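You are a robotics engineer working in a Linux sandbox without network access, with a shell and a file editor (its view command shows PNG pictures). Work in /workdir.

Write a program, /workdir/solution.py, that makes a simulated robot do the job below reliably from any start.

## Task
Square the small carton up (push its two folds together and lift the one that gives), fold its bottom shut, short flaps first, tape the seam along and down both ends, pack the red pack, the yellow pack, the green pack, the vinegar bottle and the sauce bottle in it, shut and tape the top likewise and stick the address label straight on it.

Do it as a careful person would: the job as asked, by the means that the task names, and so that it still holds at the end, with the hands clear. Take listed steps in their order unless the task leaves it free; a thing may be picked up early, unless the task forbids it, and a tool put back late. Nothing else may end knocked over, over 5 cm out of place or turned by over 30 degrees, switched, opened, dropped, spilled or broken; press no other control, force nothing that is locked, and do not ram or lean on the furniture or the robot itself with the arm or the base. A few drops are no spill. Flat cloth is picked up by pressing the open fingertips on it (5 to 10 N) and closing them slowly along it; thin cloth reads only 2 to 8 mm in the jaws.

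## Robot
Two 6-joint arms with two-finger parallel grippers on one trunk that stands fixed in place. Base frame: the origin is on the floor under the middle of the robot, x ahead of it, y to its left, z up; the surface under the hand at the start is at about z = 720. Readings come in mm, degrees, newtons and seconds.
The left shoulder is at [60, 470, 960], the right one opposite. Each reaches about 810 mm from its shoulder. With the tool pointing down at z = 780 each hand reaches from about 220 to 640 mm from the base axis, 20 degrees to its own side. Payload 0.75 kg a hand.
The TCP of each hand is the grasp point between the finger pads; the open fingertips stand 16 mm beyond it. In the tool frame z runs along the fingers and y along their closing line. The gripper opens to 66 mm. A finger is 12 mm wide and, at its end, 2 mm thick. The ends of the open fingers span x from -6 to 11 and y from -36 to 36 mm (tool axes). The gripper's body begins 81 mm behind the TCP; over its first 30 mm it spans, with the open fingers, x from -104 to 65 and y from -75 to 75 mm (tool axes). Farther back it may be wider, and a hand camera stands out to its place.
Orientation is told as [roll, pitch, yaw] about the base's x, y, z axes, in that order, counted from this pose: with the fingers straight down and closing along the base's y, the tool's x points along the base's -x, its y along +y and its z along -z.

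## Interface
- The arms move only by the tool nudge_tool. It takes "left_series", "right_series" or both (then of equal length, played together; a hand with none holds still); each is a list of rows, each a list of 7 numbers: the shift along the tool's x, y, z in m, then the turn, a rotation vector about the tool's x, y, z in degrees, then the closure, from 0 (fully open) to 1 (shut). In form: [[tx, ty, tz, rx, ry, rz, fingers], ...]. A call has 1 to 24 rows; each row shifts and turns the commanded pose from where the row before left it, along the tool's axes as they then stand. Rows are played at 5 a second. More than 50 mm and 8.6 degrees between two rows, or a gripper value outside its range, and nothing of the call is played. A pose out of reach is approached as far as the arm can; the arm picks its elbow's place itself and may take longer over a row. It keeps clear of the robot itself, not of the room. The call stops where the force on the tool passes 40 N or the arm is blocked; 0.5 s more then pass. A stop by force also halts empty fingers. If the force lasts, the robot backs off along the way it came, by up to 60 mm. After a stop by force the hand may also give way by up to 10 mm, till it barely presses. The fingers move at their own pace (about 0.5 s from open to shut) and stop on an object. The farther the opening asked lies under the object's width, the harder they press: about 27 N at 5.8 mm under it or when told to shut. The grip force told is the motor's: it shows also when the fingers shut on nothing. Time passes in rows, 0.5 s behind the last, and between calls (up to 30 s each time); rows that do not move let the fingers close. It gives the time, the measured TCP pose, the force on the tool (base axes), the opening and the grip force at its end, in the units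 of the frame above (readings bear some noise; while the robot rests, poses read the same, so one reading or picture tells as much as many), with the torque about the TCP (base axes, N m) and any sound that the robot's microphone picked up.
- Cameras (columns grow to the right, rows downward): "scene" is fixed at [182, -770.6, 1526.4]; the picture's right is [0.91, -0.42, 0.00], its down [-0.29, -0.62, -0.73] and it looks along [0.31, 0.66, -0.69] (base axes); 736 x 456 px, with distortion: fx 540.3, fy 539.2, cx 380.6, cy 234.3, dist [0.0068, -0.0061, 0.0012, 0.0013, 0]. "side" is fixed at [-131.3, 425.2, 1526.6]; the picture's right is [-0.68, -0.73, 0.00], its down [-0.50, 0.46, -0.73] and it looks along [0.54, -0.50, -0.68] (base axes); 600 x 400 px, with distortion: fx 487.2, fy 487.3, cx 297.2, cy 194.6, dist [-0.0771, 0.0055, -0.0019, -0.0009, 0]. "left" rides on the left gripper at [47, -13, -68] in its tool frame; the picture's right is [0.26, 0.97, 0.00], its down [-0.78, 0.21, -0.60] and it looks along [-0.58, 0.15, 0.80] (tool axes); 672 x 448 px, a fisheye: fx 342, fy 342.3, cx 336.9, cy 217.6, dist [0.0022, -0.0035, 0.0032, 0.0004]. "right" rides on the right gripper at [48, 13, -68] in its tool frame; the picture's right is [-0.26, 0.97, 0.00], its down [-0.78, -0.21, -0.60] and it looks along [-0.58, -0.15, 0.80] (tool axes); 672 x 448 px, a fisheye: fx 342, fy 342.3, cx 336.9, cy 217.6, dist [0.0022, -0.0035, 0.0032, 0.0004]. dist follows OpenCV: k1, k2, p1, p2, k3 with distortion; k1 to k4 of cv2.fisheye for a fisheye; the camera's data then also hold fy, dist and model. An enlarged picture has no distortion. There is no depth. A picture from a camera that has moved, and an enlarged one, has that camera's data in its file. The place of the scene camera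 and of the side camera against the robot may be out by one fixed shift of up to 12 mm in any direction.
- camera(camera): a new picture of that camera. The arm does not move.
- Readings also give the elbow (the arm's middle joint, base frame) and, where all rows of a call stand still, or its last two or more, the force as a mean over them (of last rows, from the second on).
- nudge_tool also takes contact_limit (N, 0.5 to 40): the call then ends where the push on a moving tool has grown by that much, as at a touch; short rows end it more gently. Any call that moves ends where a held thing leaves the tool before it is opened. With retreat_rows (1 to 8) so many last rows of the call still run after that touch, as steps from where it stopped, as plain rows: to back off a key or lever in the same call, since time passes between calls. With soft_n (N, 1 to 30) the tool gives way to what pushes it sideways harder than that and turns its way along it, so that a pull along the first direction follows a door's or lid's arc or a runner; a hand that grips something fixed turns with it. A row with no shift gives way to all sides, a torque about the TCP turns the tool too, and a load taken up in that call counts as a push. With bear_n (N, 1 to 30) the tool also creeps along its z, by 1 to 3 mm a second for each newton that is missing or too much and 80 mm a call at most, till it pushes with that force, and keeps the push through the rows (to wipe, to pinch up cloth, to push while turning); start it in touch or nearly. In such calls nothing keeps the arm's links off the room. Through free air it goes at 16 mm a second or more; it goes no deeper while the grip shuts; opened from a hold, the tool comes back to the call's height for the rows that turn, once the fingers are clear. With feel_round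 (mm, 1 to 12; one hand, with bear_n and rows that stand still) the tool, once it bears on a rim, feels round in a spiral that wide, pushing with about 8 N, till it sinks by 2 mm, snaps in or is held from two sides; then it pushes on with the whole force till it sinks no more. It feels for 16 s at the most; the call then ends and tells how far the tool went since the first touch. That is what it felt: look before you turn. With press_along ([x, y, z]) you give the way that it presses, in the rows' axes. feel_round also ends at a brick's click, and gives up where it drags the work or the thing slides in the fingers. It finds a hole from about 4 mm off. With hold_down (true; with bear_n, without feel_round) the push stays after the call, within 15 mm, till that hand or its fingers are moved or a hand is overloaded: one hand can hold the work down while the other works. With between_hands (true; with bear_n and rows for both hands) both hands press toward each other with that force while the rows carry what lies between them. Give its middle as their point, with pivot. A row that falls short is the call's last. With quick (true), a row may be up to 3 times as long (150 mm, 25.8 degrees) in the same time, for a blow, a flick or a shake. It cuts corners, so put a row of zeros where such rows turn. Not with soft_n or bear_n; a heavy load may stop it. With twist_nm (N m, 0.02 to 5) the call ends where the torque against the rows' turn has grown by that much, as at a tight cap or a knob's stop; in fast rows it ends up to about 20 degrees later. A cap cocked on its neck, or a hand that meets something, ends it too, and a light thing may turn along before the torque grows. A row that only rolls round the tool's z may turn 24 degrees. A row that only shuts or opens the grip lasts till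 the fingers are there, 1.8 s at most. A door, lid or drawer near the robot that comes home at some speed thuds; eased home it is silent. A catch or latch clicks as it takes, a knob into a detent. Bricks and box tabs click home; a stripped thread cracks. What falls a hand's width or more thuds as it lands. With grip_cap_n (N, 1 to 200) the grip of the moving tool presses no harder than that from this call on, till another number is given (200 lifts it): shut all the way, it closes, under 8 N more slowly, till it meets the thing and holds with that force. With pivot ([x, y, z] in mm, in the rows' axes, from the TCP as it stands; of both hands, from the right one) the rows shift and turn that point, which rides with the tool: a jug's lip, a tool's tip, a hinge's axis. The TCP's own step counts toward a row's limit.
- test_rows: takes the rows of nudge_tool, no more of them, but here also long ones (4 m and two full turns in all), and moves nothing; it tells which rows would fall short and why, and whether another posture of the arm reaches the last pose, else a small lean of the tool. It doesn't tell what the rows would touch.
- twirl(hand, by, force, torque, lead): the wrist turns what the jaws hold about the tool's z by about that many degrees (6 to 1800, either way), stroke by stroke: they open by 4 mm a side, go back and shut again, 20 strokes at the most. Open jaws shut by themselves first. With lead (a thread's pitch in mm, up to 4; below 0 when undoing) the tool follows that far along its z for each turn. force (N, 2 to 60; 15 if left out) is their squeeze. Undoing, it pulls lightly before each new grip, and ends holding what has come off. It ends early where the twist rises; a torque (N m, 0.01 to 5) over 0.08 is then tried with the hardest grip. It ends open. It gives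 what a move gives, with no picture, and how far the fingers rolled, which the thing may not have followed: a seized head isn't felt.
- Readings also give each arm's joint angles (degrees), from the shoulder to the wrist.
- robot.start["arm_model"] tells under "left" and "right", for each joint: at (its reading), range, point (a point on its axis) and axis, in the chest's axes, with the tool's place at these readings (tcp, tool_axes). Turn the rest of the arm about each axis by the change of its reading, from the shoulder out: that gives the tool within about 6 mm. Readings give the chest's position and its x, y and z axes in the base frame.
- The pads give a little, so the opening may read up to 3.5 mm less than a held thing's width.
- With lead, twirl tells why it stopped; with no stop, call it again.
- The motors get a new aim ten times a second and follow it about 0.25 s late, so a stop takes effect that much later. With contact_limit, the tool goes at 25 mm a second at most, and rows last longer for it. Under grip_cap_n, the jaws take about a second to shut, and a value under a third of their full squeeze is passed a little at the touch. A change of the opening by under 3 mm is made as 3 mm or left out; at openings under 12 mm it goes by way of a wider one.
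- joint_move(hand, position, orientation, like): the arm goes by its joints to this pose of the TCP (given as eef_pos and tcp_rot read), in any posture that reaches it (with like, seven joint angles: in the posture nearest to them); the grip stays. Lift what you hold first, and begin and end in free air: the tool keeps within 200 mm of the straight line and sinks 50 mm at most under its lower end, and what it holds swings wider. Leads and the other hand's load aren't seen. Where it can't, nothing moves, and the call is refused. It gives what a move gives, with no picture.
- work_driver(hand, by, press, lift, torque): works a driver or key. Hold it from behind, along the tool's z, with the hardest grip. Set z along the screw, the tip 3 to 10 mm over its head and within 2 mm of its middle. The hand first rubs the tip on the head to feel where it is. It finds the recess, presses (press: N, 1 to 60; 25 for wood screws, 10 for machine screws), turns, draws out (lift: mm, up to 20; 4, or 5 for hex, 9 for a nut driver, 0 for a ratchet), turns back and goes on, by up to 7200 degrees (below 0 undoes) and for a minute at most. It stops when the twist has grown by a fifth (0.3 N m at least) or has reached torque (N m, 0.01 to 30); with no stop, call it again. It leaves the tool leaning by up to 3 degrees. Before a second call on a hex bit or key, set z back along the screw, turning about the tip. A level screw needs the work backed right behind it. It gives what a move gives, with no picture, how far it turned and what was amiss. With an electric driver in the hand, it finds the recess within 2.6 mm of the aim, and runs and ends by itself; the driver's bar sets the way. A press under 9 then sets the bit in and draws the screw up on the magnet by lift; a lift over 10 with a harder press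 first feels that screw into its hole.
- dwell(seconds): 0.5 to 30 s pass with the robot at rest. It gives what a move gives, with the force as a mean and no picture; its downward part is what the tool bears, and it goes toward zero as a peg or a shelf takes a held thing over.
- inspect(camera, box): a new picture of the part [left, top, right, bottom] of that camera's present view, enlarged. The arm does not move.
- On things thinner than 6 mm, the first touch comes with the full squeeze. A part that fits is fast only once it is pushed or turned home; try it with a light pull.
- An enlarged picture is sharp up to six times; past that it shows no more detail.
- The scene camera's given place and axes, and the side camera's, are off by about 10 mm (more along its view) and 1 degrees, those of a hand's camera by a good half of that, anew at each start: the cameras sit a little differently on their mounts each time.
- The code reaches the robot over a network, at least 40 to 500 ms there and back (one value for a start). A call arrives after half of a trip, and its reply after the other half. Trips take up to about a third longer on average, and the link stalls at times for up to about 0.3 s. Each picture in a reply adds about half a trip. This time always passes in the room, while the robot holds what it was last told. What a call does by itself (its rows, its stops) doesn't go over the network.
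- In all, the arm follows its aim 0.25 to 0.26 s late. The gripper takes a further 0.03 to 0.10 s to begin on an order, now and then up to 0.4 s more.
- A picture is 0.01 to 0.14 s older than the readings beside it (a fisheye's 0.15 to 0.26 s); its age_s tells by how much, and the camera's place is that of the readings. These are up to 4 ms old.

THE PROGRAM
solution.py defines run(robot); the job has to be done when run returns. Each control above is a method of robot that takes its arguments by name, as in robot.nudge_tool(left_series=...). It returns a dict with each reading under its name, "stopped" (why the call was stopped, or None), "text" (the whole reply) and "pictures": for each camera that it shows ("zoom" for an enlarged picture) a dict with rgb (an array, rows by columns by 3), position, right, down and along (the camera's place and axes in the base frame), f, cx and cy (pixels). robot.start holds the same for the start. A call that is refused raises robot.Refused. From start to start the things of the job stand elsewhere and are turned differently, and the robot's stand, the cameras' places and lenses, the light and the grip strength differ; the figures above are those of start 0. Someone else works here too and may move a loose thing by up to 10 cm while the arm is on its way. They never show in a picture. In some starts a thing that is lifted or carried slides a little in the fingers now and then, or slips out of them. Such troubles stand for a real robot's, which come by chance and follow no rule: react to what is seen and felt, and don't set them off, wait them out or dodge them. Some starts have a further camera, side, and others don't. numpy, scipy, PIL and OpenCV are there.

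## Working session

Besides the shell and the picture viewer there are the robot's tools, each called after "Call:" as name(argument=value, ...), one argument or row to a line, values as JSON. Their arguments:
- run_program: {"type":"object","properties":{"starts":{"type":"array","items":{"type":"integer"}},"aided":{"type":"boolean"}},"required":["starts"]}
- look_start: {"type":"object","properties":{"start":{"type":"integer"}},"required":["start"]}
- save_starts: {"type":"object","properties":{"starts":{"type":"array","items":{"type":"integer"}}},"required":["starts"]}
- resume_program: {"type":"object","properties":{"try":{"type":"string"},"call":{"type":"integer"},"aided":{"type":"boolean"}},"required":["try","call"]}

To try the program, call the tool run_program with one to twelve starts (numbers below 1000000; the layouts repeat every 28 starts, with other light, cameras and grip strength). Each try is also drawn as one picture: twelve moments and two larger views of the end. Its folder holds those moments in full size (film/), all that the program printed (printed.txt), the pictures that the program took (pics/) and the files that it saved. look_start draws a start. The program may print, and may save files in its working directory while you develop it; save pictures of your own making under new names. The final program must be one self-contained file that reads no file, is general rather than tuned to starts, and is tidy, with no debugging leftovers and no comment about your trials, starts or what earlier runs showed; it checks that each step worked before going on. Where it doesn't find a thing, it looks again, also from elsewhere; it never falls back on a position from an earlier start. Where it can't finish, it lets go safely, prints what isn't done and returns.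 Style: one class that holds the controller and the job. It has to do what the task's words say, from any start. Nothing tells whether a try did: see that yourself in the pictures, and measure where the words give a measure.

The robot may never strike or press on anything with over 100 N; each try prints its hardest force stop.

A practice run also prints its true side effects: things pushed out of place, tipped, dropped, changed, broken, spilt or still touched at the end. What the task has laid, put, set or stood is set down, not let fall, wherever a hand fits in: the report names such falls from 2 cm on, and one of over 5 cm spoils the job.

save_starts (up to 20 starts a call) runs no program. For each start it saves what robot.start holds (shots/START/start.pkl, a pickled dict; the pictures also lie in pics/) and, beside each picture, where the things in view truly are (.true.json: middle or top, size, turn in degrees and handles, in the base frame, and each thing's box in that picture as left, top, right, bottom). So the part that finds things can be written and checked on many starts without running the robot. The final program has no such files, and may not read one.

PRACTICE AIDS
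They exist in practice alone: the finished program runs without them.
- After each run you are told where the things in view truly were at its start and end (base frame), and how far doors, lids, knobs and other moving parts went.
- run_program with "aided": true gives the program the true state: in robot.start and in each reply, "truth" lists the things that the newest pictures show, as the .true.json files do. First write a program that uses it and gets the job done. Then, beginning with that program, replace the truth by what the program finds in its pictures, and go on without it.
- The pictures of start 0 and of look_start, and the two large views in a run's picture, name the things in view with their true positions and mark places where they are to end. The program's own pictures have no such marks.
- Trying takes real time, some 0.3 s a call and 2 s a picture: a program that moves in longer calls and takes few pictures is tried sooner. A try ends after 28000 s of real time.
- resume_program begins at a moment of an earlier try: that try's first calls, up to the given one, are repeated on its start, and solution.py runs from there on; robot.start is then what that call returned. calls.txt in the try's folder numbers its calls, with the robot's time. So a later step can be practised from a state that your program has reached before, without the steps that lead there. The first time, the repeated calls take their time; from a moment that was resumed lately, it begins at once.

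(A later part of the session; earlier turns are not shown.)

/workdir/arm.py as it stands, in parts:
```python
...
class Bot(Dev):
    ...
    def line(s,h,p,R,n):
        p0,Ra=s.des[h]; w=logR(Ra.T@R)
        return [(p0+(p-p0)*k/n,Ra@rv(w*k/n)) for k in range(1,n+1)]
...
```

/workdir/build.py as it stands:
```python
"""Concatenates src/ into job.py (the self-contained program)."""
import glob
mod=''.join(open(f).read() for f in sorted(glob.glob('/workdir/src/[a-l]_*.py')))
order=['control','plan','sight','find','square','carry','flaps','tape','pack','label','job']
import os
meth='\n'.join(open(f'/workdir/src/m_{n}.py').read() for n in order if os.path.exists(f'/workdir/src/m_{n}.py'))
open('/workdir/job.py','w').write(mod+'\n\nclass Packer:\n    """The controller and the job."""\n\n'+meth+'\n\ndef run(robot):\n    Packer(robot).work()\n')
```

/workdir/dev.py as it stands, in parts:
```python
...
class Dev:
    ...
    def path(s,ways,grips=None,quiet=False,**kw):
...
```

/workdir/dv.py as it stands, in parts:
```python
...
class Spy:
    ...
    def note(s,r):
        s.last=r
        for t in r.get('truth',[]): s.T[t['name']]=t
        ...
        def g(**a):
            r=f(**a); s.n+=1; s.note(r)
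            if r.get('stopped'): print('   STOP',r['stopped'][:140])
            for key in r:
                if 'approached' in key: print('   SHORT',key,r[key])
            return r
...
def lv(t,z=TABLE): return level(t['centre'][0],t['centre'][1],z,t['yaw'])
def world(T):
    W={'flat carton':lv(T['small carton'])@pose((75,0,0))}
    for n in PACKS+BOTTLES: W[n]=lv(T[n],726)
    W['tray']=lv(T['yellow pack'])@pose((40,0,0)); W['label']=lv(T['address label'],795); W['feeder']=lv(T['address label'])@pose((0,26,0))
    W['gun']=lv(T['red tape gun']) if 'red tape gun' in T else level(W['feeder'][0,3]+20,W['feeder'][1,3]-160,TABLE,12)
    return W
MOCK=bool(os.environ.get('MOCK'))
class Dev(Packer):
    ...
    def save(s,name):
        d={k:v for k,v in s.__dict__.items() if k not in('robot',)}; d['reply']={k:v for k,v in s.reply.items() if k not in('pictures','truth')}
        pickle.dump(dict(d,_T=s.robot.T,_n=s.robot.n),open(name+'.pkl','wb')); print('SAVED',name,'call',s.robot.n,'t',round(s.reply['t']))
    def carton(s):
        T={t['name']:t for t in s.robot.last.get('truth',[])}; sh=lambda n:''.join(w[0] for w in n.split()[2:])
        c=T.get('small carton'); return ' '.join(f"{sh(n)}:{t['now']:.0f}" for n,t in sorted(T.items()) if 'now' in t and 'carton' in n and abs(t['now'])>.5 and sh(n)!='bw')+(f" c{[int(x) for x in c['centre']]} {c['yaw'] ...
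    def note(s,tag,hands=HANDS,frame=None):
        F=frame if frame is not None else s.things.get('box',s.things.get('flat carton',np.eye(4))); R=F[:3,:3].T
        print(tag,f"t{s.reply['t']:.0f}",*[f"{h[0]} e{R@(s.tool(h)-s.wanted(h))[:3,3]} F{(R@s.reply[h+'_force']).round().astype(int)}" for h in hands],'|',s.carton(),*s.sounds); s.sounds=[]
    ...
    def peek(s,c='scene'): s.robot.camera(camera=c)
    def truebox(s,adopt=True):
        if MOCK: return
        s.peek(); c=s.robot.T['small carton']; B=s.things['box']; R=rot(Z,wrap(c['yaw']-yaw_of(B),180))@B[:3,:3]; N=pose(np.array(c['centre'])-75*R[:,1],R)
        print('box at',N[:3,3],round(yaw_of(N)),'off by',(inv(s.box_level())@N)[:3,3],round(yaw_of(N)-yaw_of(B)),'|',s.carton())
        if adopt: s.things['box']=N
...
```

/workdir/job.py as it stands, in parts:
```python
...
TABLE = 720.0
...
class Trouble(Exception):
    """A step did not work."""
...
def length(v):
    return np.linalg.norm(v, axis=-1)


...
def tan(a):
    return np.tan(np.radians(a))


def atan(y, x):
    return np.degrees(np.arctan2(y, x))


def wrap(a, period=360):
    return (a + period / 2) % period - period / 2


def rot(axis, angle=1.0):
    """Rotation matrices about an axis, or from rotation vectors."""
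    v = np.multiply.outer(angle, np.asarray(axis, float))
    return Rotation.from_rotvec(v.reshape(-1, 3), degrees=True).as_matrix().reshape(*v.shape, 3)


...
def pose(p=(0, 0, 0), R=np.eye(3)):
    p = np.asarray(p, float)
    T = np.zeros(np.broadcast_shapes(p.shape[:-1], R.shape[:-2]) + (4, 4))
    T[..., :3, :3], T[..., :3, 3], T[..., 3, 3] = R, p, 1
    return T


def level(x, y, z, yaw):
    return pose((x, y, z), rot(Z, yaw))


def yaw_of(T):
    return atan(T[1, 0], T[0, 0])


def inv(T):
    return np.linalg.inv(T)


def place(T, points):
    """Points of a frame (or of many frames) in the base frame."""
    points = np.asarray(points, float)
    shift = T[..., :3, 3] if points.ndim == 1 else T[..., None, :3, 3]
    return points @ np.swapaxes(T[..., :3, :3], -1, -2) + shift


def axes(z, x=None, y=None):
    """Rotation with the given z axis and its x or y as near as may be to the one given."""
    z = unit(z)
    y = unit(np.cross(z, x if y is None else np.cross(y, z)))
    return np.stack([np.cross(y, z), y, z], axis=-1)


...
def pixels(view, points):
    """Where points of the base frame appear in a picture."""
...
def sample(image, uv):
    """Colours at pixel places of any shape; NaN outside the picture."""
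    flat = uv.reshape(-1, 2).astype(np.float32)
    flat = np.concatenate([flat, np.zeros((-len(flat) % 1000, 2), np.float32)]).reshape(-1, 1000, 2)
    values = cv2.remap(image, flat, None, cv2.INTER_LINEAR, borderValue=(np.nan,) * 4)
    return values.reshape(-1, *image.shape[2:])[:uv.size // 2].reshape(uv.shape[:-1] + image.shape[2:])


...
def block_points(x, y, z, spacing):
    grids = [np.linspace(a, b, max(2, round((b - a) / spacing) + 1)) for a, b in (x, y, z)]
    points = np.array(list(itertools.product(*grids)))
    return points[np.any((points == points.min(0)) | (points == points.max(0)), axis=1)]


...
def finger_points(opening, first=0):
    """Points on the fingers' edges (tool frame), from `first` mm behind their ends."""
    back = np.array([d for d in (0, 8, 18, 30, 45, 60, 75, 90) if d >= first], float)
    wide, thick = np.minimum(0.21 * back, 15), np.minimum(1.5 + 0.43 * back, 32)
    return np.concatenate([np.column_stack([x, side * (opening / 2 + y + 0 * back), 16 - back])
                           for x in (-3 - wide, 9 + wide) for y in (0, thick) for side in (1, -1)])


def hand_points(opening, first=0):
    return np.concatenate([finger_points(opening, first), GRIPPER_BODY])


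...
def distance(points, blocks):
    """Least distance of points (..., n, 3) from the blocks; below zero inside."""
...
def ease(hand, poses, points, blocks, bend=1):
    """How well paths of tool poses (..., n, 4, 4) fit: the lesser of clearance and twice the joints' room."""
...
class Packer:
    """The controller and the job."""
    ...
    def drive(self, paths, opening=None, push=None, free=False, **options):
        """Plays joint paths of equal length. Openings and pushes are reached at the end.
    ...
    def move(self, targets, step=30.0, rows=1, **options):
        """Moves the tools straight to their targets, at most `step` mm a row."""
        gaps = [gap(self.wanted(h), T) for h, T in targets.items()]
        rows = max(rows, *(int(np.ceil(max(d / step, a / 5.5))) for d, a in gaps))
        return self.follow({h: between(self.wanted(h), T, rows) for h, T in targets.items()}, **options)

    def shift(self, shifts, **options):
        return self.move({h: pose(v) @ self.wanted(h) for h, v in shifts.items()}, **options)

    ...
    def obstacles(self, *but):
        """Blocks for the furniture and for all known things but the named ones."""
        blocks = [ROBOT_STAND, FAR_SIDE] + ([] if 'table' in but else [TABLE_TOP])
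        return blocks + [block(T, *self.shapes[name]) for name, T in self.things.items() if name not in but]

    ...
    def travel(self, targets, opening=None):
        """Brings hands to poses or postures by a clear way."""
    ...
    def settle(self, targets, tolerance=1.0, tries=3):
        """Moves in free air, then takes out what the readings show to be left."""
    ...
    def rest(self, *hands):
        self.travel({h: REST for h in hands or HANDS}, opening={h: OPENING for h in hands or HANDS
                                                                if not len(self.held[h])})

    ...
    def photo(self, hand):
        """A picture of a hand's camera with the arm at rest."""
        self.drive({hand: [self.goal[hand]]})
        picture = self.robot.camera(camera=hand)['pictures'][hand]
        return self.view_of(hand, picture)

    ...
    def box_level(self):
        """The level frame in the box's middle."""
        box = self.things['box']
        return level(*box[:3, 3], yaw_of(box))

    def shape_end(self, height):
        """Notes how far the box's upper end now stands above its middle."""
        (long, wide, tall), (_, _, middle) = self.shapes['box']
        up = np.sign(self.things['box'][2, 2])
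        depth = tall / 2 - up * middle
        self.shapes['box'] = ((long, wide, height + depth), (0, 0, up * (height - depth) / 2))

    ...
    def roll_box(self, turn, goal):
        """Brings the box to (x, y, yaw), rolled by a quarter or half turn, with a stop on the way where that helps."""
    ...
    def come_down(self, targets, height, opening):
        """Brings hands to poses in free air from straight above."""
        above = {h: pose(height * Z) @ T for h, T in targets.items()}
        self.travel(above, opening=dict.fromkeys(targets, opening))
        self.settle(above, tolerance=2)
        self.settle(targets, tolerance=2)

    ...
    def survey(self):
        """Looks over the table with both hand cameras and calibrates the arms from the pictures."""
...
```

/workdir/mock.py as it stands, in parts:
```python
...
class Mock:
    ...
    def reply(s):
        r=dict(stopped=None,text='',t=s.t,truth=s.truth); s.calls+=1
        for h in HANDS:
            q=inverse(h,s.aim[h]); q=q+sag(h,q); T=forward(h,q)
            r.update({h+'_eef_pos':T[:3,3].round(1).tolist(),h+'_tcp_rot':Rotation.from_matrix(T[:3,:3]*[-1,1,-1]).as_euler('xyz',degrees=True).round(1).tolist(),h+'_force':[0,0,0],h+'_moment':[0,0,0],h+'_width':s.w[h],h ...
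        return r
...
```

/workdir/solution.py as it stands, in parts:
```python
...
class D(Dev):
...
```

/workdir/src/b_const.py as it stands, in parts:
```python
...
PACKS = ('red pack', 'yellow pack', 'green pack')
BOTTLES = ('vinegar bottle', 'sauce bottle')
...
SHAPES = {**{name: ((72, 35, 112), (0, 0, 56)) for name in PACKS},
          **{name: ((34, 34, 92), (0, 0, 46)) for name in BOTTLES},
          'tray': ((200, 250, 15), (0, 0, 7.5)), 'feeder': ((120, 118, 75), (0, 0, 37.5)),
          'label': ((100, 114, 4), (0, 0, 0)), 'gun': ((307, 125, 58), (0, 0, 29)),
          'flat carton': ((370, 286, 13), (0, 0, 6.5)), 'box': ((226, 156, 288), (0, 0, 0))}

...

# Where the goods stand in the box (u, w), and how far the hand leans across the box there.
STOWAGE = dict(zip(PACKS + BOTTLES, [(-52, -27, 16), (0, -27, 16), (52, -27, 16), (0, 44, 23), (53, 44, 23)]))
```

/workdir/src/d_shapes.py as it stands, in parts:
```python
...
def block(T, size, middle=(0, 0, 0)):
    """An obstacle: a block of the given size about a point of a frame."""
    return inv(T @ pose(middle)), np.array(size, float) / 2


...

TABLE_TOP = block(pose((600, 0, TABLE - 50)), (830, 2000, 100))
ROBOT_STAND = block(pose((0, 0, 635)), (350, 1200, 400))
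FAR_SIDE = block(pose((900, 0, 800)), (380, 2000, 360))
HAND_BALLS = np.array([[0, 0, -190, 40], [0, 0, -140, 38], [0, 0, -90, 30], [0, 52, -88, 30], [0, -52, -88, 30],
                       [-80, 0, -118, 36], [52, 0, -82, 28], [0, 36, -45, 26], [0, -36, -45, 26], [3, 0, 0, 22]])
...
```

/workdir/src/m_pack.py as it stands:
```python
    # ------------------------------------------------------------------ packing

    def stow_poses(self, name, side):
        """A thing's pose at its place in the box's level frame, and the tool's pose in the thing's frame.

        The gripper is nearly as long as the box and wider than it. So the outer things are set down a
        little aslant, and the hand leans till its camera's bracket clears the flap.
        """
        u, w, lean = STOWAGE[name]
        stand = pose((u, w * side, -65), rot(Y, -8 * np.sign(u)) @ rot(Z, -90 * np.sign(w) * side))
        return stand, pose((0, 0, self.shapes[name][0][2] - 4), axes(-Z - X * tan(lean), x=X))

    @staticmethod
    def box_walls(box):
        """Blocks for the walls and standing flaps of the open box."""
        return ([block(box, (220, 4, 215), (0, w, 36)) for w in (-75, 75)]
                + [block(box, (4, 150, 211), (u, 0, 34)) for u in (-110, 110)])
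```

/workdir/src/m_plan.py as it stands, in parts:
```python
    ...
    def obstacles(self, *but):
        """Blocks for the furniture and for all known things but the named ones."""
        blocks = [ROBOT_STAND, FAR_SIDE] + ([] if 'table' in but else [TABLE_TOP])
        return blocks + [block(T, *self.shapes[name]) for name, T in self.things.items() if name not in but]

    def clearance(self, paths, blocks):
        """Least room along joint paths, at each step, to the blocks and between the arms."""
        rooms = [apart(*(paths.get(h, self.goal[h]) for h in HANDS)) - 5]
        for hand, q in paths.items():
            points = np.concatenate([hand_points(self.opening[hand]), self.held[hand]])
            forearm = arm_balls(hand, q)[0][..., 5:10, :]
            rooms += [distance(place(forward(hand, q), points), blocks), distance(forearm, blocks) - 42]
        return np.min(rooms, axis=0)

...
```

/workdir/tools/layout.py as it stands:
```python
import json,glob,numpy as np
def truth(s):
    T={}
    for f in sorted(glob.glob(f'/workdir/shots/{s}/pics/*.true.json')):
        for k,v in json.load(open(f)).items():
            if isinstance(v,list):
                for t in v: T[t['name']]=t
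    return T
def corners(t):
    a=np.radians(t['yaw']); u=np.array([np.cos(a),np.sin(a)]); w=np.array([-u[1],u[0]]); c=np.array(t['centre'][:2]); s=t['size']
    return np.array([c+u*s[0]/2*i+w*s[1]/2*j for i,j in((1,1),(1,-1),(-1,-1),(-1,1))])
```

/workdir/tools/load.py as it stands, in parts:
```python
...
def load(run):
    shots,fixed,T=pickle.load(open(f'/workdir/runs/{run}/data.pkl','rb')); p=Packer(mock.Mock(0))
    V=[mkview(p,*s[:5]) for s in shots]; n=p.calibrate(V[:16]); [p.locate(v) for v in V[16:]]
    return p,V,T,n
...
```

```bash
cd /workdir; python3 - <<'EOF'
import re
s=open('src/b_const.py').read()
i=s.index('# Where the goods stand')
s=s[:i]+'''# Where the goods stand in the box (u, w), their tilt as they are set down, and the right hand's grip on
# them (lean, offset). The gripper is nearly as long as the box and wider; so held, it clears the flaps.
STOWAGE = dict(zip(PACKS + BOTTLES, [(-43, -10, 7, 10, 27), (0, -10, 0, 10, 27), (43, -10, -7, 10, 27),
                                     (-21, 50, 0, 25, 0), (21, 50, 0, 25, 0)]))
'''
open('src/b_const.py','w').write(s)
open('src/m_pack.py','w').write('''    # ------------------------------------------------------------------ packing

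    def top_grip(self, name, lean, offset=0, side=1):
        """Tool pose in a thing's frame, with the fingertips on a pack's header or a bottle's cap."""
        height = self.shapes[name][0][2] + (1 if name in PACKS else 3)
        return pose((-offset, 0, height), axes(-Z - X * tan(lean), x=side * X))

    def grip_room(self, hand, name, places, grip):
        """How well a hand fits in on a thing at these places, for each way round that it can be taken."""
        turns = pose(R=rot(Z, np.arange(0, 360, 180 if name in PACKS else 30)))
        tools = np.asarray(places)[..., None, :, :] @ turns @ grip
        paths = np.stack([tools, pose(60 * Z) @ tools], axis=-3)
        return ease(hand, paths, hand_points(36, 8), self.obstacles(name)), turns

    def plan_relay(self, name):
        """The left hand's grip on a thing, and a place on the table where the right hand can take it over."""
        spots = np.array([level(x, y, TABLE, yaw) for x in range(230, 520, 20) for y in range(-80, 130, 20)
                          for yaw in (range(0, 180, 30) if name in PACKS else (0,))])
        size = np.array(self.shapes[name][0]) / 2
        free = distance(place(spots, block_points((-size[0], size[0]), (-size[1], size[1]), (8, 9), 18)),
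                        self.obstacles(name, 'table')) - 8
        spots, free = spots[free > 0], free[free > 0]
        free = np.minimum(free, self.grip_room('right', name, spots, self.top_grip(name, *STOWAGE[name][3:]))[0].max(1))
        spots, free = spots[free > 0], free[free > 0]
        best = (-np.inf,)
        for lean, side in itertools.product((0, 15, 30), (1, -1)) if len(spots) else ():
            grip = self.top_grip(name, lean, 0, side)
            there, turns = self.grip_room('left', name, spots, grip)
            here = self.grip_room('left', name, self.things[name], grip)[0].max()
            score = np.minimum(np.minimum(there, free[:, None]), here)
            score = np.minimum(score, 24) + 0.02 * (np.minimum(there, 40) + free[:, None]) - lean / 8
            spot, turn = np.unravel_index(score.argmax(), score.shape)
            if score.max() > best[0]:
                best = (score.max(), grip, spots[spot] @ turns[turn])
        if best[0] < 0:
            raise Trouble(f'there is no room to hand the {name} over')
        return best[1:]

    def pick(self, hand, name, grip):
        """Takes a thing from above and lifts it."""
        room, turns = self.grip_room(hand, name, self.things[name], grip)
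        self.come_down({hand: pose(22 * Z) @ self.things[name] @ turns[room.argmax()] @ grip}, 45, 36)
        self.settle({hand: self.things[name] @ turns[room.argmax()] @ grip})
        self.drive({hand: [self.goal[hand]] * 5}, opening={hand: 0})
        self.note(('gripped', name, self.reply[hand + '_width']), [hand])
        size, middle = np.array(self.shapes[name])
        self.held[hand] = place(inv(grip), block_points(*np.column_stack([middle - size / 2, middle + size / 2]), 24))
        del self.things[name]
        self.shift({hand: 24 * Z}, step=6)
        self.shift({hand: 36 * Z}, step=12)

    def put(self, hand, target, height):
        """Brings what a hand holds down from a height, sets it down and draws the hand up again."""
        self.travel({hand: pose(height * Z) @ target})
        self.settle({hand: pose(height * Z) @ target})
        self.move({hand: pose(10 * Z) @ target}, step=14, free=True)
        self.settle({hand: pose(8 * Z) @ target})
        self.move({hand: pose(-2 * Z) @ target}, rows=4)
        self.note('down', [hand])
        self.drive({hand: [self.goal[hand]] * 4}, opening={hand: 30})
        self.held[hand] = np.zeros((0, 3))
        self.move({hand: pose(24 * Z) @ target}, step=8)
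        self.move({hand: pose(max(60, height - 90) * Z) @ target}, step=20, free=True)

    def pack(self, name):
        """The left hand brings a thing within the right one's reach, and that stands it in the box."""
        grip, spot = self.plan_relay(name)
        print(name, 'relay', spot[:2, 3], round(yaw_of(spot)), grip[:3, :3].round(2).tolist())
        self.pick('left', name, grip)
        self.put('left', spot @ grip, 40)
        self.things[name] = spot
        self.rest('left')
        self.look_at(name)
        u, w, tilt, lean, offset = STOWAGE[name]
        grip = self.top_grip(name, lean, offset)
        self.pick('right', name, grip)
        self.put('right', self.box_level() @ pose((u, w, -63), rot(Y, tilt) @ rot(Z, -90)) @ grip, 222)
''')
EOF
cat >> dv.py <<'EOF'
def _look_at(s,name):
    if MOCK: return
    s.peek(); t=s.robot.T[name]; T=lv(t,t['foot_top_z'][0]); D=inv(s.things[name])@T; print('  ',name,'is off by',D[:3,3],round(wrap(yaw_of(D),180)),'tilt',t['tilt']); s.things[name]=T
Dev.look_at=_look_at
EOF
python3 build.py; cat > /tmp/t14.py <<'EOF'
import sys,time; sys.path.insert(0,'/workdir'); sys.path.insert(0,'/workdir/tools')
from dv import *
import layout,plans
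p=Packer.__new__(Packer); ims=[]
for k in range(28):
    p.shapes=dict(SHAPES); p.things=world(layout.truth(k)); del p.things['flat carton']
    best=None
    for x,y,a in ((355,-115,-39),(355,-135,-39),(345,-100,-39),(355,-150,-39),(340,-85,-39)):
        B=level(x,y,792,a); d=distance(place(B,block_points((-113,113),(-78,78),(-66,0),15)),p.obstacles('table'))
        if d>25: break
    p.things['box']=B; p.shape_end(144); o=[]; t=time.time()
    for n in PACKS+BOTTLES:
        try: g,S=p.plan_relay(n); o.append((n,S,g))
        except Trouble as e: print(k,e)
        del p.things[n]
    print(k,(x,y),round(d),[(int(S[0,3]),int(S[1,3]),round(yaw_of(S)),round(atan(-g[0,2],-g[2,2]))) for n,S,g in o],round(time.time()-t))
EOF
python3 /tmp/t14.py
```

```text
0 (355, -115) 43 [(230, 80, -90, 0), (230, 80, -90, 0), (230, 80, -90, 0), (230, 120, 0, 0), (230, 120, 0, 0)] 3
1 (355, -115) 38 [(250, 80, -90, 0), (250, 80, -90, 0), (250, 80, -90, 0), (250, 120, 0, 0), (250, 120, 0, 0)] 3
2 (355, -115) 43 [(250, 80, 90, 15), (250, 80, 90, 15), (250, 80, -90, 0), (250, 120, 0, 0), (250, 120, 0, 0)] 3
3 (355, -115) 43 [(250, 80, -90, 0), (250, 80, -90, 0), (250, 80, -90, 0), (290, 120, 60, 0), (290, 120, 60, 0)] 4
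4 (355, -115) 43 [(250, 80, -90, 0), (250, 80, -90, 0), (250, 80, -90, 0), (250, 120, 0, 0), (250, 120, 0, 0)] 4
5 (355, -115) 43 [(250, 80, 0, 0), (250, 80, 0, 0), (250, 80, 0, 0), (250, 100, 0, 0), (250, 100, 0, 0)] 4
6 (355, -115) 43 [(250, 80, -90, 0), (250, 80, -90, 0), (250, 80, -90, 0), (250, 120, 0, 0), (250, 120, 0, 0)] 4
7 (355, -115) 43 [(250, 80, -90, 0), (250, 80, -90, 0), (250, 80, -90, 0), (250, 120, 0, 0), (250, 120, 0, 0)] 4
8 (355, -150) 29 [(410, 0, 60, 15), (410, 0, 60, 15), (410, 0, 60, 15), (450, 60, 0, 0), (450, 60, 0, 0)] 2
9 (345, -100) 33 [(230, 80, -90, 0), (230, 80, -90, 0), (230, 80, -90, 0), (470, 60, 0, 0), (470, 60, 0, 0)] 3
10 (355, -115) 43 [(250, 80, -90, 0), (250, 80, -90, 0), (250, 80, -90, 0), (250, 120, 0, 0), (250, 120, 0, 0)] 3
11 (355, -115) 43 [(250, 80, -90, 0), (250, 80, -90, 0), (250, 80, -90, 0), (250, 120, 30, 15), (250, 120, 30, 15)] 4
12 (355, -115) 43 [(230, 80, -90, 0), (230, 80, -90, 0), (230, 80, -90, 0), (430, 80, 0, 0), (430, 80, 0, 0)] 2
13 (355, -115) 25 [(250, 80, -90, 0), (250, 80, -90, 0), (250, 80, -90, 0), (250, 120, 0, 0), (250, 120, 0, 0)] 4
14 (355, -115) 28 [(250, 80, -90, 0), (250, 80, -90, 0), (250, 80, -90, 0), (250, 120, 0, 0), (250, 120, 0, 0)] 3
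15 (355, -115) 43 [(230, 80, -90, 0), (230, 80, -90, 0), (230, 80, -90, 0), (230, 120, 0, 0), (230, 120, 0, 0)] 3
16 (355, -115) 43 [(250, 80, -90, 0), (250, 80, -90, 0), (250, 80, -90, 0), (250, 120, 0, 0), (250, 120, 0, 0)] 3
17 (345, -100) 30 [(230, 80, -90, 0), (230, 80, -90, 0), (230, 80, -90, 0), (470, 60, 0, 0), (470, 60, 0, 0)] 3
18 (355, -115) 43 [(250, 80, -90, 0), (250, 80, -90, 0), (250, 80, -90, 0), (250, 120, 30, 15), (250, 120, 0, 0)] 4
19 (355, -115) 43 [(250, 80, -90, 0), (250, 80, -90, 0), (250, 80, -90, 0), (250, 120, 0, 0), (250, 120, 0, 0)] 3
20 (355, -115) 43 [(250, 80, -90, 0), (250, 80, -90, 0), (250, 80, -90, 0), (250, 120, 0, 0), (250, 120, 0, 0)] 4
21 (355, -115) 43 [(250, 80, -90, 0), (250, 80, -90, 0), (250, 80, -90, 0), (250, 120, 0, 0), (250, 120, 0, 0)] 3
22 (355, -115) 43 [(230, 80, -90, 0), (230, 80, -90, 0), (230, 80, -90, 0), (230, 120, 0, 0), (230, 120, 0, 0)] 2
23 (355, -115) 43 [(270, 80, 60, 30), (250, 80, -90, 0), (250, 80, -90, 0), (250, 120, 0, 0), (250, 120, 0, 0)] 3
24 (355, -115) 38 [(250, 80, -90, 0), (250, 80, -90, 0), (250, 80, -90, 0), (250, 120, 0, 0), (250, 120, 0, 0)] 4
25 (340, -85) 7 [(230, 80, 90, 15), (230, 80, 90, 15), (230, 80, 90, 15), (450, 80, 180, 0), (450, 80, 180, 0)] 2
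26 (355, -115) 43 [(230, 60, 90, 0), (230, 60, 90, 0), (230, 60, 90, 0), (490, 40, 120, 15), (490, 40, 120, 15)] 2
27 (355, -115) 43 [(270, 80, 60, 30), (250, 80, -90, 0), (250, 80, -90, 0), (250, 120, 0, 0), (250, 120, 0, 0)] 3
```

```bash
cd /workdir; cat tools/topview.py; ls runs/06[3-5]_*/survey.pkl runs/07*/survey.pkl 2>/dev/null
```

```text
import sys; sys.path.insert(0,'/workdir'); sys.path.insert(0,'/workdir/tools')
from dv import *; import layout
COL={'red pack':(0,0,220),'yellow pack':(0,200,220),'green pack':(0,160,0),'flat carton':(40,90,150),'box':(40,90,150),'gun':(160,0,160)}
def draw(W,title='',k=.3,extra=()):
    im=np.full((int(620*k),int(1300*k),3),255,np.uint8); px=lambda P:np.c_[(620-P[:,1])*k,(760-P[:,0])*k].round().astype(np.int32)
    for n,T in list(W.items())+list(extra):
        a,b,_=np.array(SHAPES[n][0])/2; cv2.polylines(im,[px(place(T,[(a,b,0),(a,-b,0),(-a,-b,0),(-a,b,0)]))],True,COL.get(n,(90,90,90)),1,cv2.LINE_AA)
    for s in(1,-1): cv2.circle(im,tuple(px(np.array([[60,470*s,0]]))[0].tolist()),int(560*k),(200,200,200),1)
    cv2.line(im,(0,int(585*k)),(999,int(585*k)),(0,0,0),1); cv2.putText(im,title,(3,14),0,.5,(0,0,0)); return cv2.copyMakeBorder(im,1,1,1,1,0)
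def sheet(ims,cols=4,name='/workdir/view/m.png'):
    ims=ims+[ims[0]*0]*(-len(ims)%cols); cv2.imwrite(name,np.vstack([np.hstack(ims[i:i+cols]) for i in range(0,len(ims),cols)]))
if __name__=='__main__': sheet([draw(world(layout.truth(s)),str(s)) for s in range(28)])
runs/063_start13/survey.pkl
runs/063_start2/survey.pkl
runs/064_start13/survey.pkl
runs/064_start8/survey.pkl
runs/065_start13/survey.pkl
runs/065_start3/survey.pkl
```

```bash
cd /workdir; cat > tools/mosaic.py <<'EOF'
import sys,pickle,warnings; sys.path.insert(0,'/workdir'); warnings.simplefilter('ignore')
from dv import *
def fingermask(v):
    m=np.zeros(v['rgb'].shape[:2],np.uint8)
    for s in (1,-1):
        P=finger_points(v['opening']); P=P[P[:,1]*s>0]; uv=pixels(v,place(v['tool'],P))
        cv2.fillConvexPoly(m,cv2.convexHull(uv.round().astype(np.int32)),1)
    return cv2.dilate(m,np.ones((13,13),np.uint8))>0
def mosaic(V,z=720,res=1.5,xr=(120,800),yr=(-750,620)):
    xs=np.arange(xr[1],xr[0],-res); ys=np.arange(yr[1],yr[0],-res); P=np.stack([*np.meshgrid(xs,ys,indexing='ij'),np.full((len(xs),len(ys)),z)],-1)
    L=[]
    for v in V:
        im=v['rgb'].astype('f'); im[fingermask(v)]=np.nan; S=sample(im,pixels(v,P)); d=P-v['pose'][:3,3]; S[(-d[...,2]/length(d))<0.55]=np.nan; L.append(S)
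    return np.nan_to_num(np.nanmedian(L,axis=0)).astype(np.uint8)
if __name__=='__main__':
    ims=[]
    for f in sys.argv[1:]:
        z,m,V,T=pickle.load(open(f,'rb')); M=mosaic(V,res=2)[...,::-1].copy()
        for x in range(200,800,100): cv2.line(M,(0,(800-x)//2),(8,(800-x)//2),(255,255,255)); cv2.putText(M,str(x),(10,(800-x)//2+4),0,.35,(255,255,255))
        for y in range(-700,620,100): cv2.putText(M,str(y),((620-y)//2-10,10),0,.35,(255,255,255))
        ims.append(M)
    cv2.imwrite('/workdir/view/m.png',np.vstack([np.hstack(ims[i:i+2]) for i in range(0,len(ims),2)]))
EOF
python3 tools/mosaic.py runs/063_start2/survey.pkl runs/064_start8/survey.pkl runs/065_start13/survey.pkl runs/065_start3/survey.pkl
```

```text
(no output)
```

View /workdir/view/m.png

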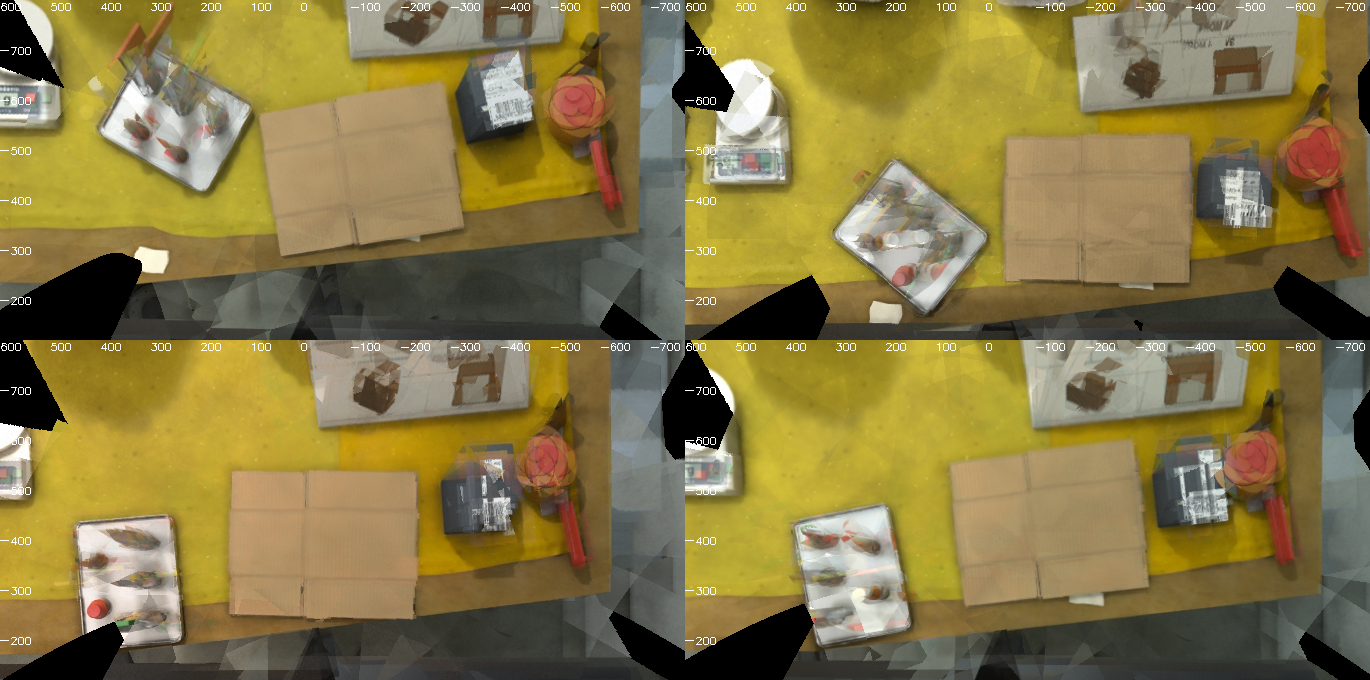

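```bash
cd /workdir; python3 - <<'EOF'
import pickle,sys,json,glob,numpy as np
sys.path.insert(0,'tools'); import layout
for k in range(28):
    s=pickle.load(open(f'shots/{k}/start.pkl','rb')); T=layout.truth(k); c=s['pictures']['scene']; g=T.get('red tape gun')
    print(k,np.round(c['position']).astype(int),round(np.degrees(np.arctan2(c['along'][1],c['along'][0]))),g and (g['centre'][:2],g['yaw']),'side' in s['pictures'],[n for n in T if 'carton' not in n and 'pack' not in n and 'bottle' not in n])
for f in ['runs/063_start2/survey.pkl','runs/064_start8/survey.pkl','runs/065_start13/survey.pkl','runs/065_start3/survey.pkl']:
    T=pickle.load(open(f,'rb'))[3]; print(f,T.get('red tape gun'))
EOF
```

```text
0 [ 182 -771 1526] 65 None True ['address label', 'sampler tray']
1 [1079  347 1485] -151 None True ['address label']
2 [ 289 -606 1664] 70 None True ['address label']
3 [ 684  452 1682] -124 None True ['address label']
4 [-166  500 1968] -39 None True ['address label']
5 [ 709 -474 1657] 131 None True ['address label']
6 [ 835 -643 1523] 124 None True ['address label']
7 [-182 -578 1468] 39 None True ['address label', 'sampler tray']
8 [ 229 -854 1538] 77 None True ['address label', 'sampler tray']
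9 [-352  775 2271] -41 None True ['address label', 'sampler tray']
10 [ 151 -746 1490] 65 None True ['address label']
11 [-190  661 1672] -32 None True ['address label', 'stiff open pouch']
12 [ 181 -893 1468] 68 None True ['address label', 'sampler tray']
13 [1006  299 1574] -154 None True ['address label', 'sampler tray']
14 [ -86  695 1987] -51 None True ['address label']
15 [ 203 -736 1484] 68 None True ['address label']
16 [ 246 -745 1449] 65 None True ['address label', 'sampler tray']
17 [ 248 -712 1514] 72 None True ['address label']
18 [ 173 -480 1814] 57 None True ['address label', 'stiff open pouch']
19 [ 112 -728 1512] 66 None True ['address label']
20 [ 240 -724 1529] 67 None True ['address label', 'sampler tray', 'bench scale tare button']
21 [1072  -29 1609] -168 None True ['address label', 'sampler tray']
22 [ 239 -850 1532] 68 None True ['address label', 'sampler tray']
23 [-133  648 1721] -39 None True ['address label', 'stiff open pouch']
24 [1037  117 1601] -167 None True ['address label']
25 [-147  691 1984] -45 None True ['address label']
26 [ 866 -685 1521] 132 None True ['address label']
27 [ 341 -602 1679] 72 None True ['address label']
runs/063_start2/survey.pkl {'name': 'red tape gun', 'centre': [534.0, -539.0, 749.0], 'size': [307.0, 125.0, 58.0], 'yaw': 13.0, 'tilt': 0, 'foot_top_z': [720.0, 778.0], 'handles': [[447.0, -577.0, 749.0]]}
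runs/064_start8/survey.pkl {'name': 'red tape gun', 'centre': [438.0, -634.0, 749.0], 'size': [307.0, 125.0, 58.0], 'yaw': 16.0, 'tilt': 0, 'foot_top_z': [720.0, 778.0], 'handles': [[353.0, -677.0, 749.0]]}
runs/065_start13/survey.pkl {'name': 'red tape gun', 'centre': [492.0, -480.0, 749.0], 'size': [307.0, 125.0, 58.0], 'yaw': 11.0, 'tilt': 0, 'foot_top_z': [720.0, 778.0], 'handles': [[404.0, -516.0, 749.0]]}
runs/065_start3/survey.pkl {'name': 'red tape gun', 'centre': [502.0, -521.0, 749.0], 'size': [307.0, 125.0, 58.0], 'yaw': 12.0, 'tilt': 0, 'foot_top_z': [720.0, 778.0], 'handles': [[414.0, -557.0, 749.0]]}
```

```bash
cd /workdir; python3 - <<'EOF'
s=open('src/d_shapes.py').read()
s=s.replace("FAR_SIDE = block(pose((900, 0, 800)), (380, 2000, 360))\n","")
s=s.replace("TABLE_TOP = block(pose((600, 0, TABLE - 50)), (830, 2000, 100))","TABLE_TOP = block(pose((600, 0, TABLE - 50)), (1000, 2000, 100))")
open('src/d_shapes.py','w').write(s)
s=open('src/b_const.py').read()
s=s.replace("'box': ((226, 156, 288), (0, 0, 0))}","'box': ((226, 156, 288), (0, 0, 0)),\n          'card': ((200, 430, 40), (100, 0, 20)), 'card top': ((200, 430, 300), (160, 0, 150)),\n          'far side': ((400, 2000, 300), (740, 0, 150))}")
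open('src/b_const.py','w').write(s)
s=open('src/m_plan.py').read()
s=s.replace("[ROBOT_STAND, FAR_SIDE]","[ROBOT_STAND]")
s=s.replace('''    def clearance(self''','''    def inland(self, points):
        """How far points lie behind the table's near edge."""
        return place(inv(self.things['far side']), points)[..., 0]

    def clearance(self''')
open('src/m_plan.py','w').write(s)
s=open('src/m_pack.py').read()
s=s.replace('''        free = distance(place(spots, block_points((-size[0], size[0]), (-size[1], size[1]), (8, 9), 18)),
                        self.obstacles(name, 'table')) - 8
''','''        feet = place(spots, block_points((-size[0], size[0]), (-size[1], size[1]), (8, 9), 18))
        free = np.minimum(distance(feet, self.obstacles(name, 'table')) - 8, self.inland(feet).min(1) - 15)
''').replace("range(230, 520, 20)","range(230, 540, 20)")
open('src/m_pack.py','w').write(s)
s=open('dv.py').read()
s=s.replace("    return W\n","    return {**W,**room(W['gun'])}\n")
s=s.replace("def world(T):","def room(G):\n    E=level(G[0,3]-205,G[1,3],TABLE,5.5); C=E@pose((375,215,0))\n    return {'far side':E,'card':C,'card top':C}\ndef world(T):")
open('dv.py','w').write(s)
EOF
python3 build.py; cat > solution.py <<'EOF'
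import sys; sys.path.insert(0,'/workdir')
from dv import *
@guard
def run(robot):
    p=Dev(robot,'/workdir/runs/083_start13/s5.pkl'); p.shapes={**SHAPES,'box':p.shapes['box']}; p.things.update(room(p.things['gun']))
    if MOCK: p.robot.r.aim=dict(p.aim)
    print(p.shapes['box'],p.things['box'].round(1))
    p.truebox(); p.roll_box(180,np.array([358,-110,-40.])); p.rest(); p.truebox(); p.save('s6')
    for n in PACKS+BOTTLES:
        p.look_at(n); p.pack(n); 
        if not MOCK: 
            v=p.photo('right'); p.peek(); t=p.robot.T.get(n); print('  =>',n,place(inv(p.box_level()),t['centre']),t['yaw'],t['tilt'],p.carton())
        p.rest('right'); p.save('s7'+n[0])
    p.truebox()
EOF
time python3 mock.py 13 | cut -c1-220
```

```text
((226, 156, np.float64(216.0)), (0, 0, np.float64(36.0))) [[   0.7   -0.7    0.   363.2]
 [  -0.7   -0.7    0.  -114.3]
 [   0.    -0.    -1.   864. ]
 [   0.     0.     0.     1. ]]
carry [ 395.6 -112.1  -65. ] -90 21 {'left': (65, 30.0, -60.0, np.int64(-1)), 'right': (54, 0, 0, np.int64(1))}
squeezed t17 l e[ 15.2 -31.4  -8.8] F[0 0 0] r e[-37.5  -6.9  -7.9] F[0 0 0] | lw:2 rw:2 c[396, 50, 722] -91 0
lifted t18 l e[ 15.2 -31.4 -19.6] F[0 0 0] r e[-36.1  -8.9 -12. ] F[0 0 0] | lw:2 rw:2 c[396, 50, 722] -91 0
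2 t20 l e[ 8.5 28.4 15.3] F[0 0 0] r e[-36.5   5.7  11.4] F[0 0 0] | lw:2 rw:2 c[396, 50, 722] -91 0
8 t22 l e[ 8.5 11.3 13.3] F[0 0 0] r e[-39.8   0.2   4.3] F[0 0 0] | lw:2 rw:2 c[396, 50, 722] -91 0
14 t23 l e[ 7.9 -4.5 16. ] F[0 0 0] r e[-41.5  -3.7  -1.1] F[0 0 0] | lw:2 rw:2 c[396, 50, 722] -91 0
20 t25 l e[ 5.8 -9.9 15.4] F[0 0 0] r e[-42.1  -7.9  -1.4] F[0 0 0] | lw:2 rw:2 c[396, 50, 722] -91 0
down t27 l e[ 6.9 -8.2 16.7] F[0 0 0] r e[-41.9  -7.8  -1.2] F[0 0 0] | lw:2 rw:2 c[396, 50, 722] -91 0
carry [ 358. -110.  -40.] -90 11 {'left': (58, 30.0, -60.0, np.int64(-1)), 'right': (54, 0, 25, np.int64(1))}
squeezed t47 l e[10.  13.4 -4.1] F[0 0 0] r e[-34.5   5.2   7.6] F[0 0 0] | lw:2 rw:2 c[396, 50, 722] -91 0
lifted t49 l e[ 6.  19.2 -5.1] F[0 0 0] r e[-34.    6.9   8. ] F[0 0 0] | lw:2 rw:2 c[396, 50, 722] -91 0
2 t50 l e[11.3 11.4 22.1] F[0 0 0] r e[-37.5  -3.5  -0.1] F[0 0 0] | lw:2 rw:2 c[396, 50, 722] -91 0
8 t52 l e[11.5 10.4 20.8] F[0 0 0] r e[-41.5  -0.1  -0.2] F[0 0 0] | lw:2 rw:2 c[396, 50, 722] -91 0
14 t54 l e[10. 12.  9.] F[0 0 0] r e[-45.    3.5  -0.3] F[0 0 0] | lw:2 rw:2 c[396, 50, 722] -91 0
20 t55 l e[11.  17.5  9.7] F[0 0 0] r e[-47.1   6.5  -1.4] F[0 0 0] | lw:2 rw:2 c[396, 50, 722] -91 0
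down t57 l e[16. 16. 15.] F[0 0 0] r e[-46.7   7.2  -2.5] F[0 0 0] | lw:2 rw:2 c[396, 50, 722] -91 0
SAVED s6 call 318 t 68
red pack relay [290.  80.] 60 [[1.0, 0.0, -0.0], [0.0, -1.0, -0.0], [-0.0, 0.0, -1.0]]
('gripped', 'red pack', 0.0) t82 l e[3.1 0.9 4.4] F[0 0 0] | lw:2 rw:2 c[396, 50, 722] -91 0
down t94 l e[-2.8  0.7 -4.7] F[0 0 0] | lw:2 rw:2 c[396, 50, 722] -91 0
('gripped', 'red pack', 0.0) t114 r e[-0.8  2.5  7.5] F[0 0 0] | lw:2 rw:2 c[396, 50, 722] -91 0
down t132 r e[-0.4 -2.7 -4.9] F[0 0 0] | lw:2 rw:2 c[396, 50, 722] -91 0
SAVED s7r call 379 t 139
yellow pack relay [290.  80.] 60 [[1.0, 0.0, -0.0], [0.0, -1.0, -0.0], [-0.0, 0.0, -1.0]]
('gripped', 'yellow pack', 0.0) t153 l e[3.  0.5 3.7] F[0 0 0] | lw:2 rw:2 c[396, 50, 722] -91 0
down t165 l e[-2.6  0.9 -4.7] F[0 0 0] | lw:2 rw:2 c[396, 50, 722] -91 0
('gripped', 'yellow pack', 0.0) t185 r e[-0.7  2.2  7.3] F[0 0 0] | lw:2 rw:2 c[396, 50, 722] -91 0
down t203 r e[-0.  -2.6 -5.1] F[0 0 0] | lw:2 rw:2 c[396, 50, 722] -91 0
SAVED s7y call 440 t 210
green pack relay [290.  80.] 60 [[1.0, 0.0, -0.0], [0.0, -1.0, -0.0], [-0.0, 0.0, -1.0]]
('gripped', 'green pack', 0.0) t224 l e[ 3.2 -0.3  3.2] F[0 0 0] | lw:2 rw:2 c[396, 50, 722] -91 0
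down t242 l e[-2.6  0.8 -4.7] F[0 0 0] | lw:2 rw:2 c[396, 50, 722] -91 0
('gripped', 'green pack', 0.0) t262 r e[-0.6  2.2  7.3] F[0 0 0] | lw:2 rw:2 c[396, 50, 722] -91 0
down t280 r e[-0.1 -2.5 -4.9] F[0 0 0] | lw:2 rw:2 c[396, 50, 722] -91 0
SAVED s7g call 502 t 286
vinegar bottle relay [290. 120.] 60 [[1.0, 0.0, -0.0], [0.0, -1.0, -0.0], [-0.0, 0.0, -1.0]]
('gripped', 'vinegar bottle', 0.0) t299 l e[2.8 1.6 3.6] F[0 0 0] | lw:2 rw:2 c[396, 50, 722] -91 0
down t314 l e[-2.8  1.1 -4.4] F[0 0 0] | lw:2 rw:2 c[396, 50, 722] -91 0
('gripped', 'vinegar bottle', 0.0) t337 r e[-1.1  2.6  7.2] F[0 0 0] | lw:2 rw:2 c[396, 50, 722] -91 0
down t355 r e[ 0.4 -2.8 -5.7] F[0 0 0] | lw:2 rw:2 c[396, 50, 722] -91 0
SAVED s7v call 567 t 362
sauce bottle relay [290. 120.] 60 [[1.0, 0.0, -0.0], [0.0, -1.0, -0.0], [-0.0, 0.0, -1.0]]
('gripped', 'sauce bottle', 0.0) t377 l e[3.  1.5 2.8] F[0 0 0] | lw:2 rw:2 c[396, 50, 722] -91 0
down t395 l e[-2.7  0.9 -4.4] F[0 0 0] | lw:2 rw:2 c[396, 50, 722] -91 0
('gripped', 'sauce bottle', 0.0) t418 r e[-1.   2.2  7.1] F[0 0 0] | lw:2 rw:2 c[396, 50, 722] -91 0
down t436 r e[-0.4 -3.  -5.6] F[0 0 0] | lw:2 rw:2 c[396, 50, 722] -91 0
SAVED s7s call 632 t 442
start 13 calls 355 pics 0 t 442
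real	0m14.035s
user	0m13.898s
sys	0m0.280s
```

Call:
resume_program(
  try="083_start13",
  call=277,
  aided=true,
)

```text
start 13: the program ran to its end; ended at 582 s after 120 calls; force stops 0; side effects: none; picture: runs/085_start13/film.png
truly, at the start (base frame, mm): small carton middle [396.0, 50.0, 722.0], turned -91.0 degrees; red pack middle [400.0, 326.0, 782.0], turned 91.0 degrees; small carton inside top [334.0, 52.0, 798.0], turned -91.0 degrees; yellow pack middle [325.0, 320.0, 782.0], turned 94.0 degrees; green pack middle [250.0, 314.0, 782.0], turned 97.0 degrees; vinegar bottle middle [363.0, 418.0, 772.0], turned 94.0 degrees; sauce bottle middle [273.0, 411.0, 772.0], turned 94.0 degrees; address label middle [442.0, -327.0, 795.0], turned -86.0 degrees; small carton front bottom flap middle [289.0, 53.0, 722.0], turned to 0.0 degrees (shut 90.0, open 0.0); small carton left bottom flap middle [294.0, 88.0, 728.0], turned to 0.0 degrees (shut 90.0, open 0.0); small carton back bottom flap middle [286.0, -97.0, 731.0], turned to 0.0 degrees (shut 90.0, open 0.0); small carton left wall middle [396.0, 85.0, 728.0], turned to 2.0 degrees (shut 90.0, open 0.0); small carton back wall middle [392.0, -100.0, 731.0], turned to 178.0 degrees (shut 90.0, open 0.0); small carton right bottom flap middle [289.0, -132.0, 724.0], turned to -0.0 degrees (shut 90.0, open 0.0); sampler tray middle [322.0, 360.0, 727.0], turned 94.0 degrees; small carton right wall middle [391.0, -135.0, 724.0], turned to 2.0 degrees (shut 90.0, open 0.0)
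truly, at the end (base frame, mm): small carton middle [408.0, -53.0, 790.0], turned -38.0 degrees; red pack middle [392.0, -126.0, 744.0], turned 56.0 degrees; yellow pack middle [294.0, 82.0, 776.0], turned 90.0 degrees; green pack middle [250.0, 314.0, 782.0], turned 97.0 degrees; vinegar bottle middle [363.0, 418.0, 772.0], turned 94.0 degrees; sauce bottle middle [273.0, 411.0, 772.0], turned 94.0 degrees; address label middle [442.0, -327.0, 795.0], turned -86.0 degrees; small carton back top flap middle [317.0, -176.0, 896.0], turned to 0.8 degrees (shut 90.0, open 0.0); small carton right top flap middle [451.0, -183.0, 892.0], turned to -0.0 degrees (shut 90.0, open 0.0); small carton back wall middle [317.0, -176.0, 790.0], turned to 91.6 degrees (shut 90.0, open 0.0); small carton left top flap middle [274.0, -46.0, 892.0], turned to -0.0 degrees (shut 90.0, open 0.0); sampler tray middle [322.0, 360.0, 727.0], turned 94.0 degrees; small carton front top flap middle [408.0, -53.0, 896.0], turned to 0.9 degrees (shut 90.0, open 0.0); label feeder middle [468.0, -325.0, 757.0], turned -86.0 degrees; small carton right wall middle [450.0, -183.0, 790.0], turned to 88.4 degrees (shut 90.0, open 0.0); red tape gun middle [498.0, -480.0, 749.0], turned 10.0 degrees
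truly, parts that move: small carton front bottom flap turns from 90 (shut) to 0 (open) degrees: 0 at the start, 0 to 90.3 on the way, 90.1 at the end; small carton left bottom flap turns from 90 (shut) to 0 (open) degrees: 0 at the start, 0 to 90 on the way, 89.8 at the end; small carton back bottom flap turns from 90 (shut) to 0 (open) degrees: 0 at the start, 0 to 90.3 on the way, 90 at the end; small carton left wall turns from 90 (shut) to 0 (open) degrees: 2 at the start, 2 to 88.4 on the way, 88.4 at the end; small carton back wall turns from 90 (shut) to 0 (open) degrees: 178 at the start, 91.6 to 178 on the way, 91.6 at the end; small carton right bottom flap turns from 90 (shut) to 0 (open) degrees: -0 at the start, -0 to 90 on the way, 89.8 at the end; small carton right wall turns from 90 (shut) to 0 (open) degrees: 2 at the start, 2 to 88.4 on the way, 88.4 at the end; small carton front top flap turns from 90 (shut) to 0 (open) degrees: 0.3 at the start, 0.3 to 0.9 on the way, 0.9 at the end
```

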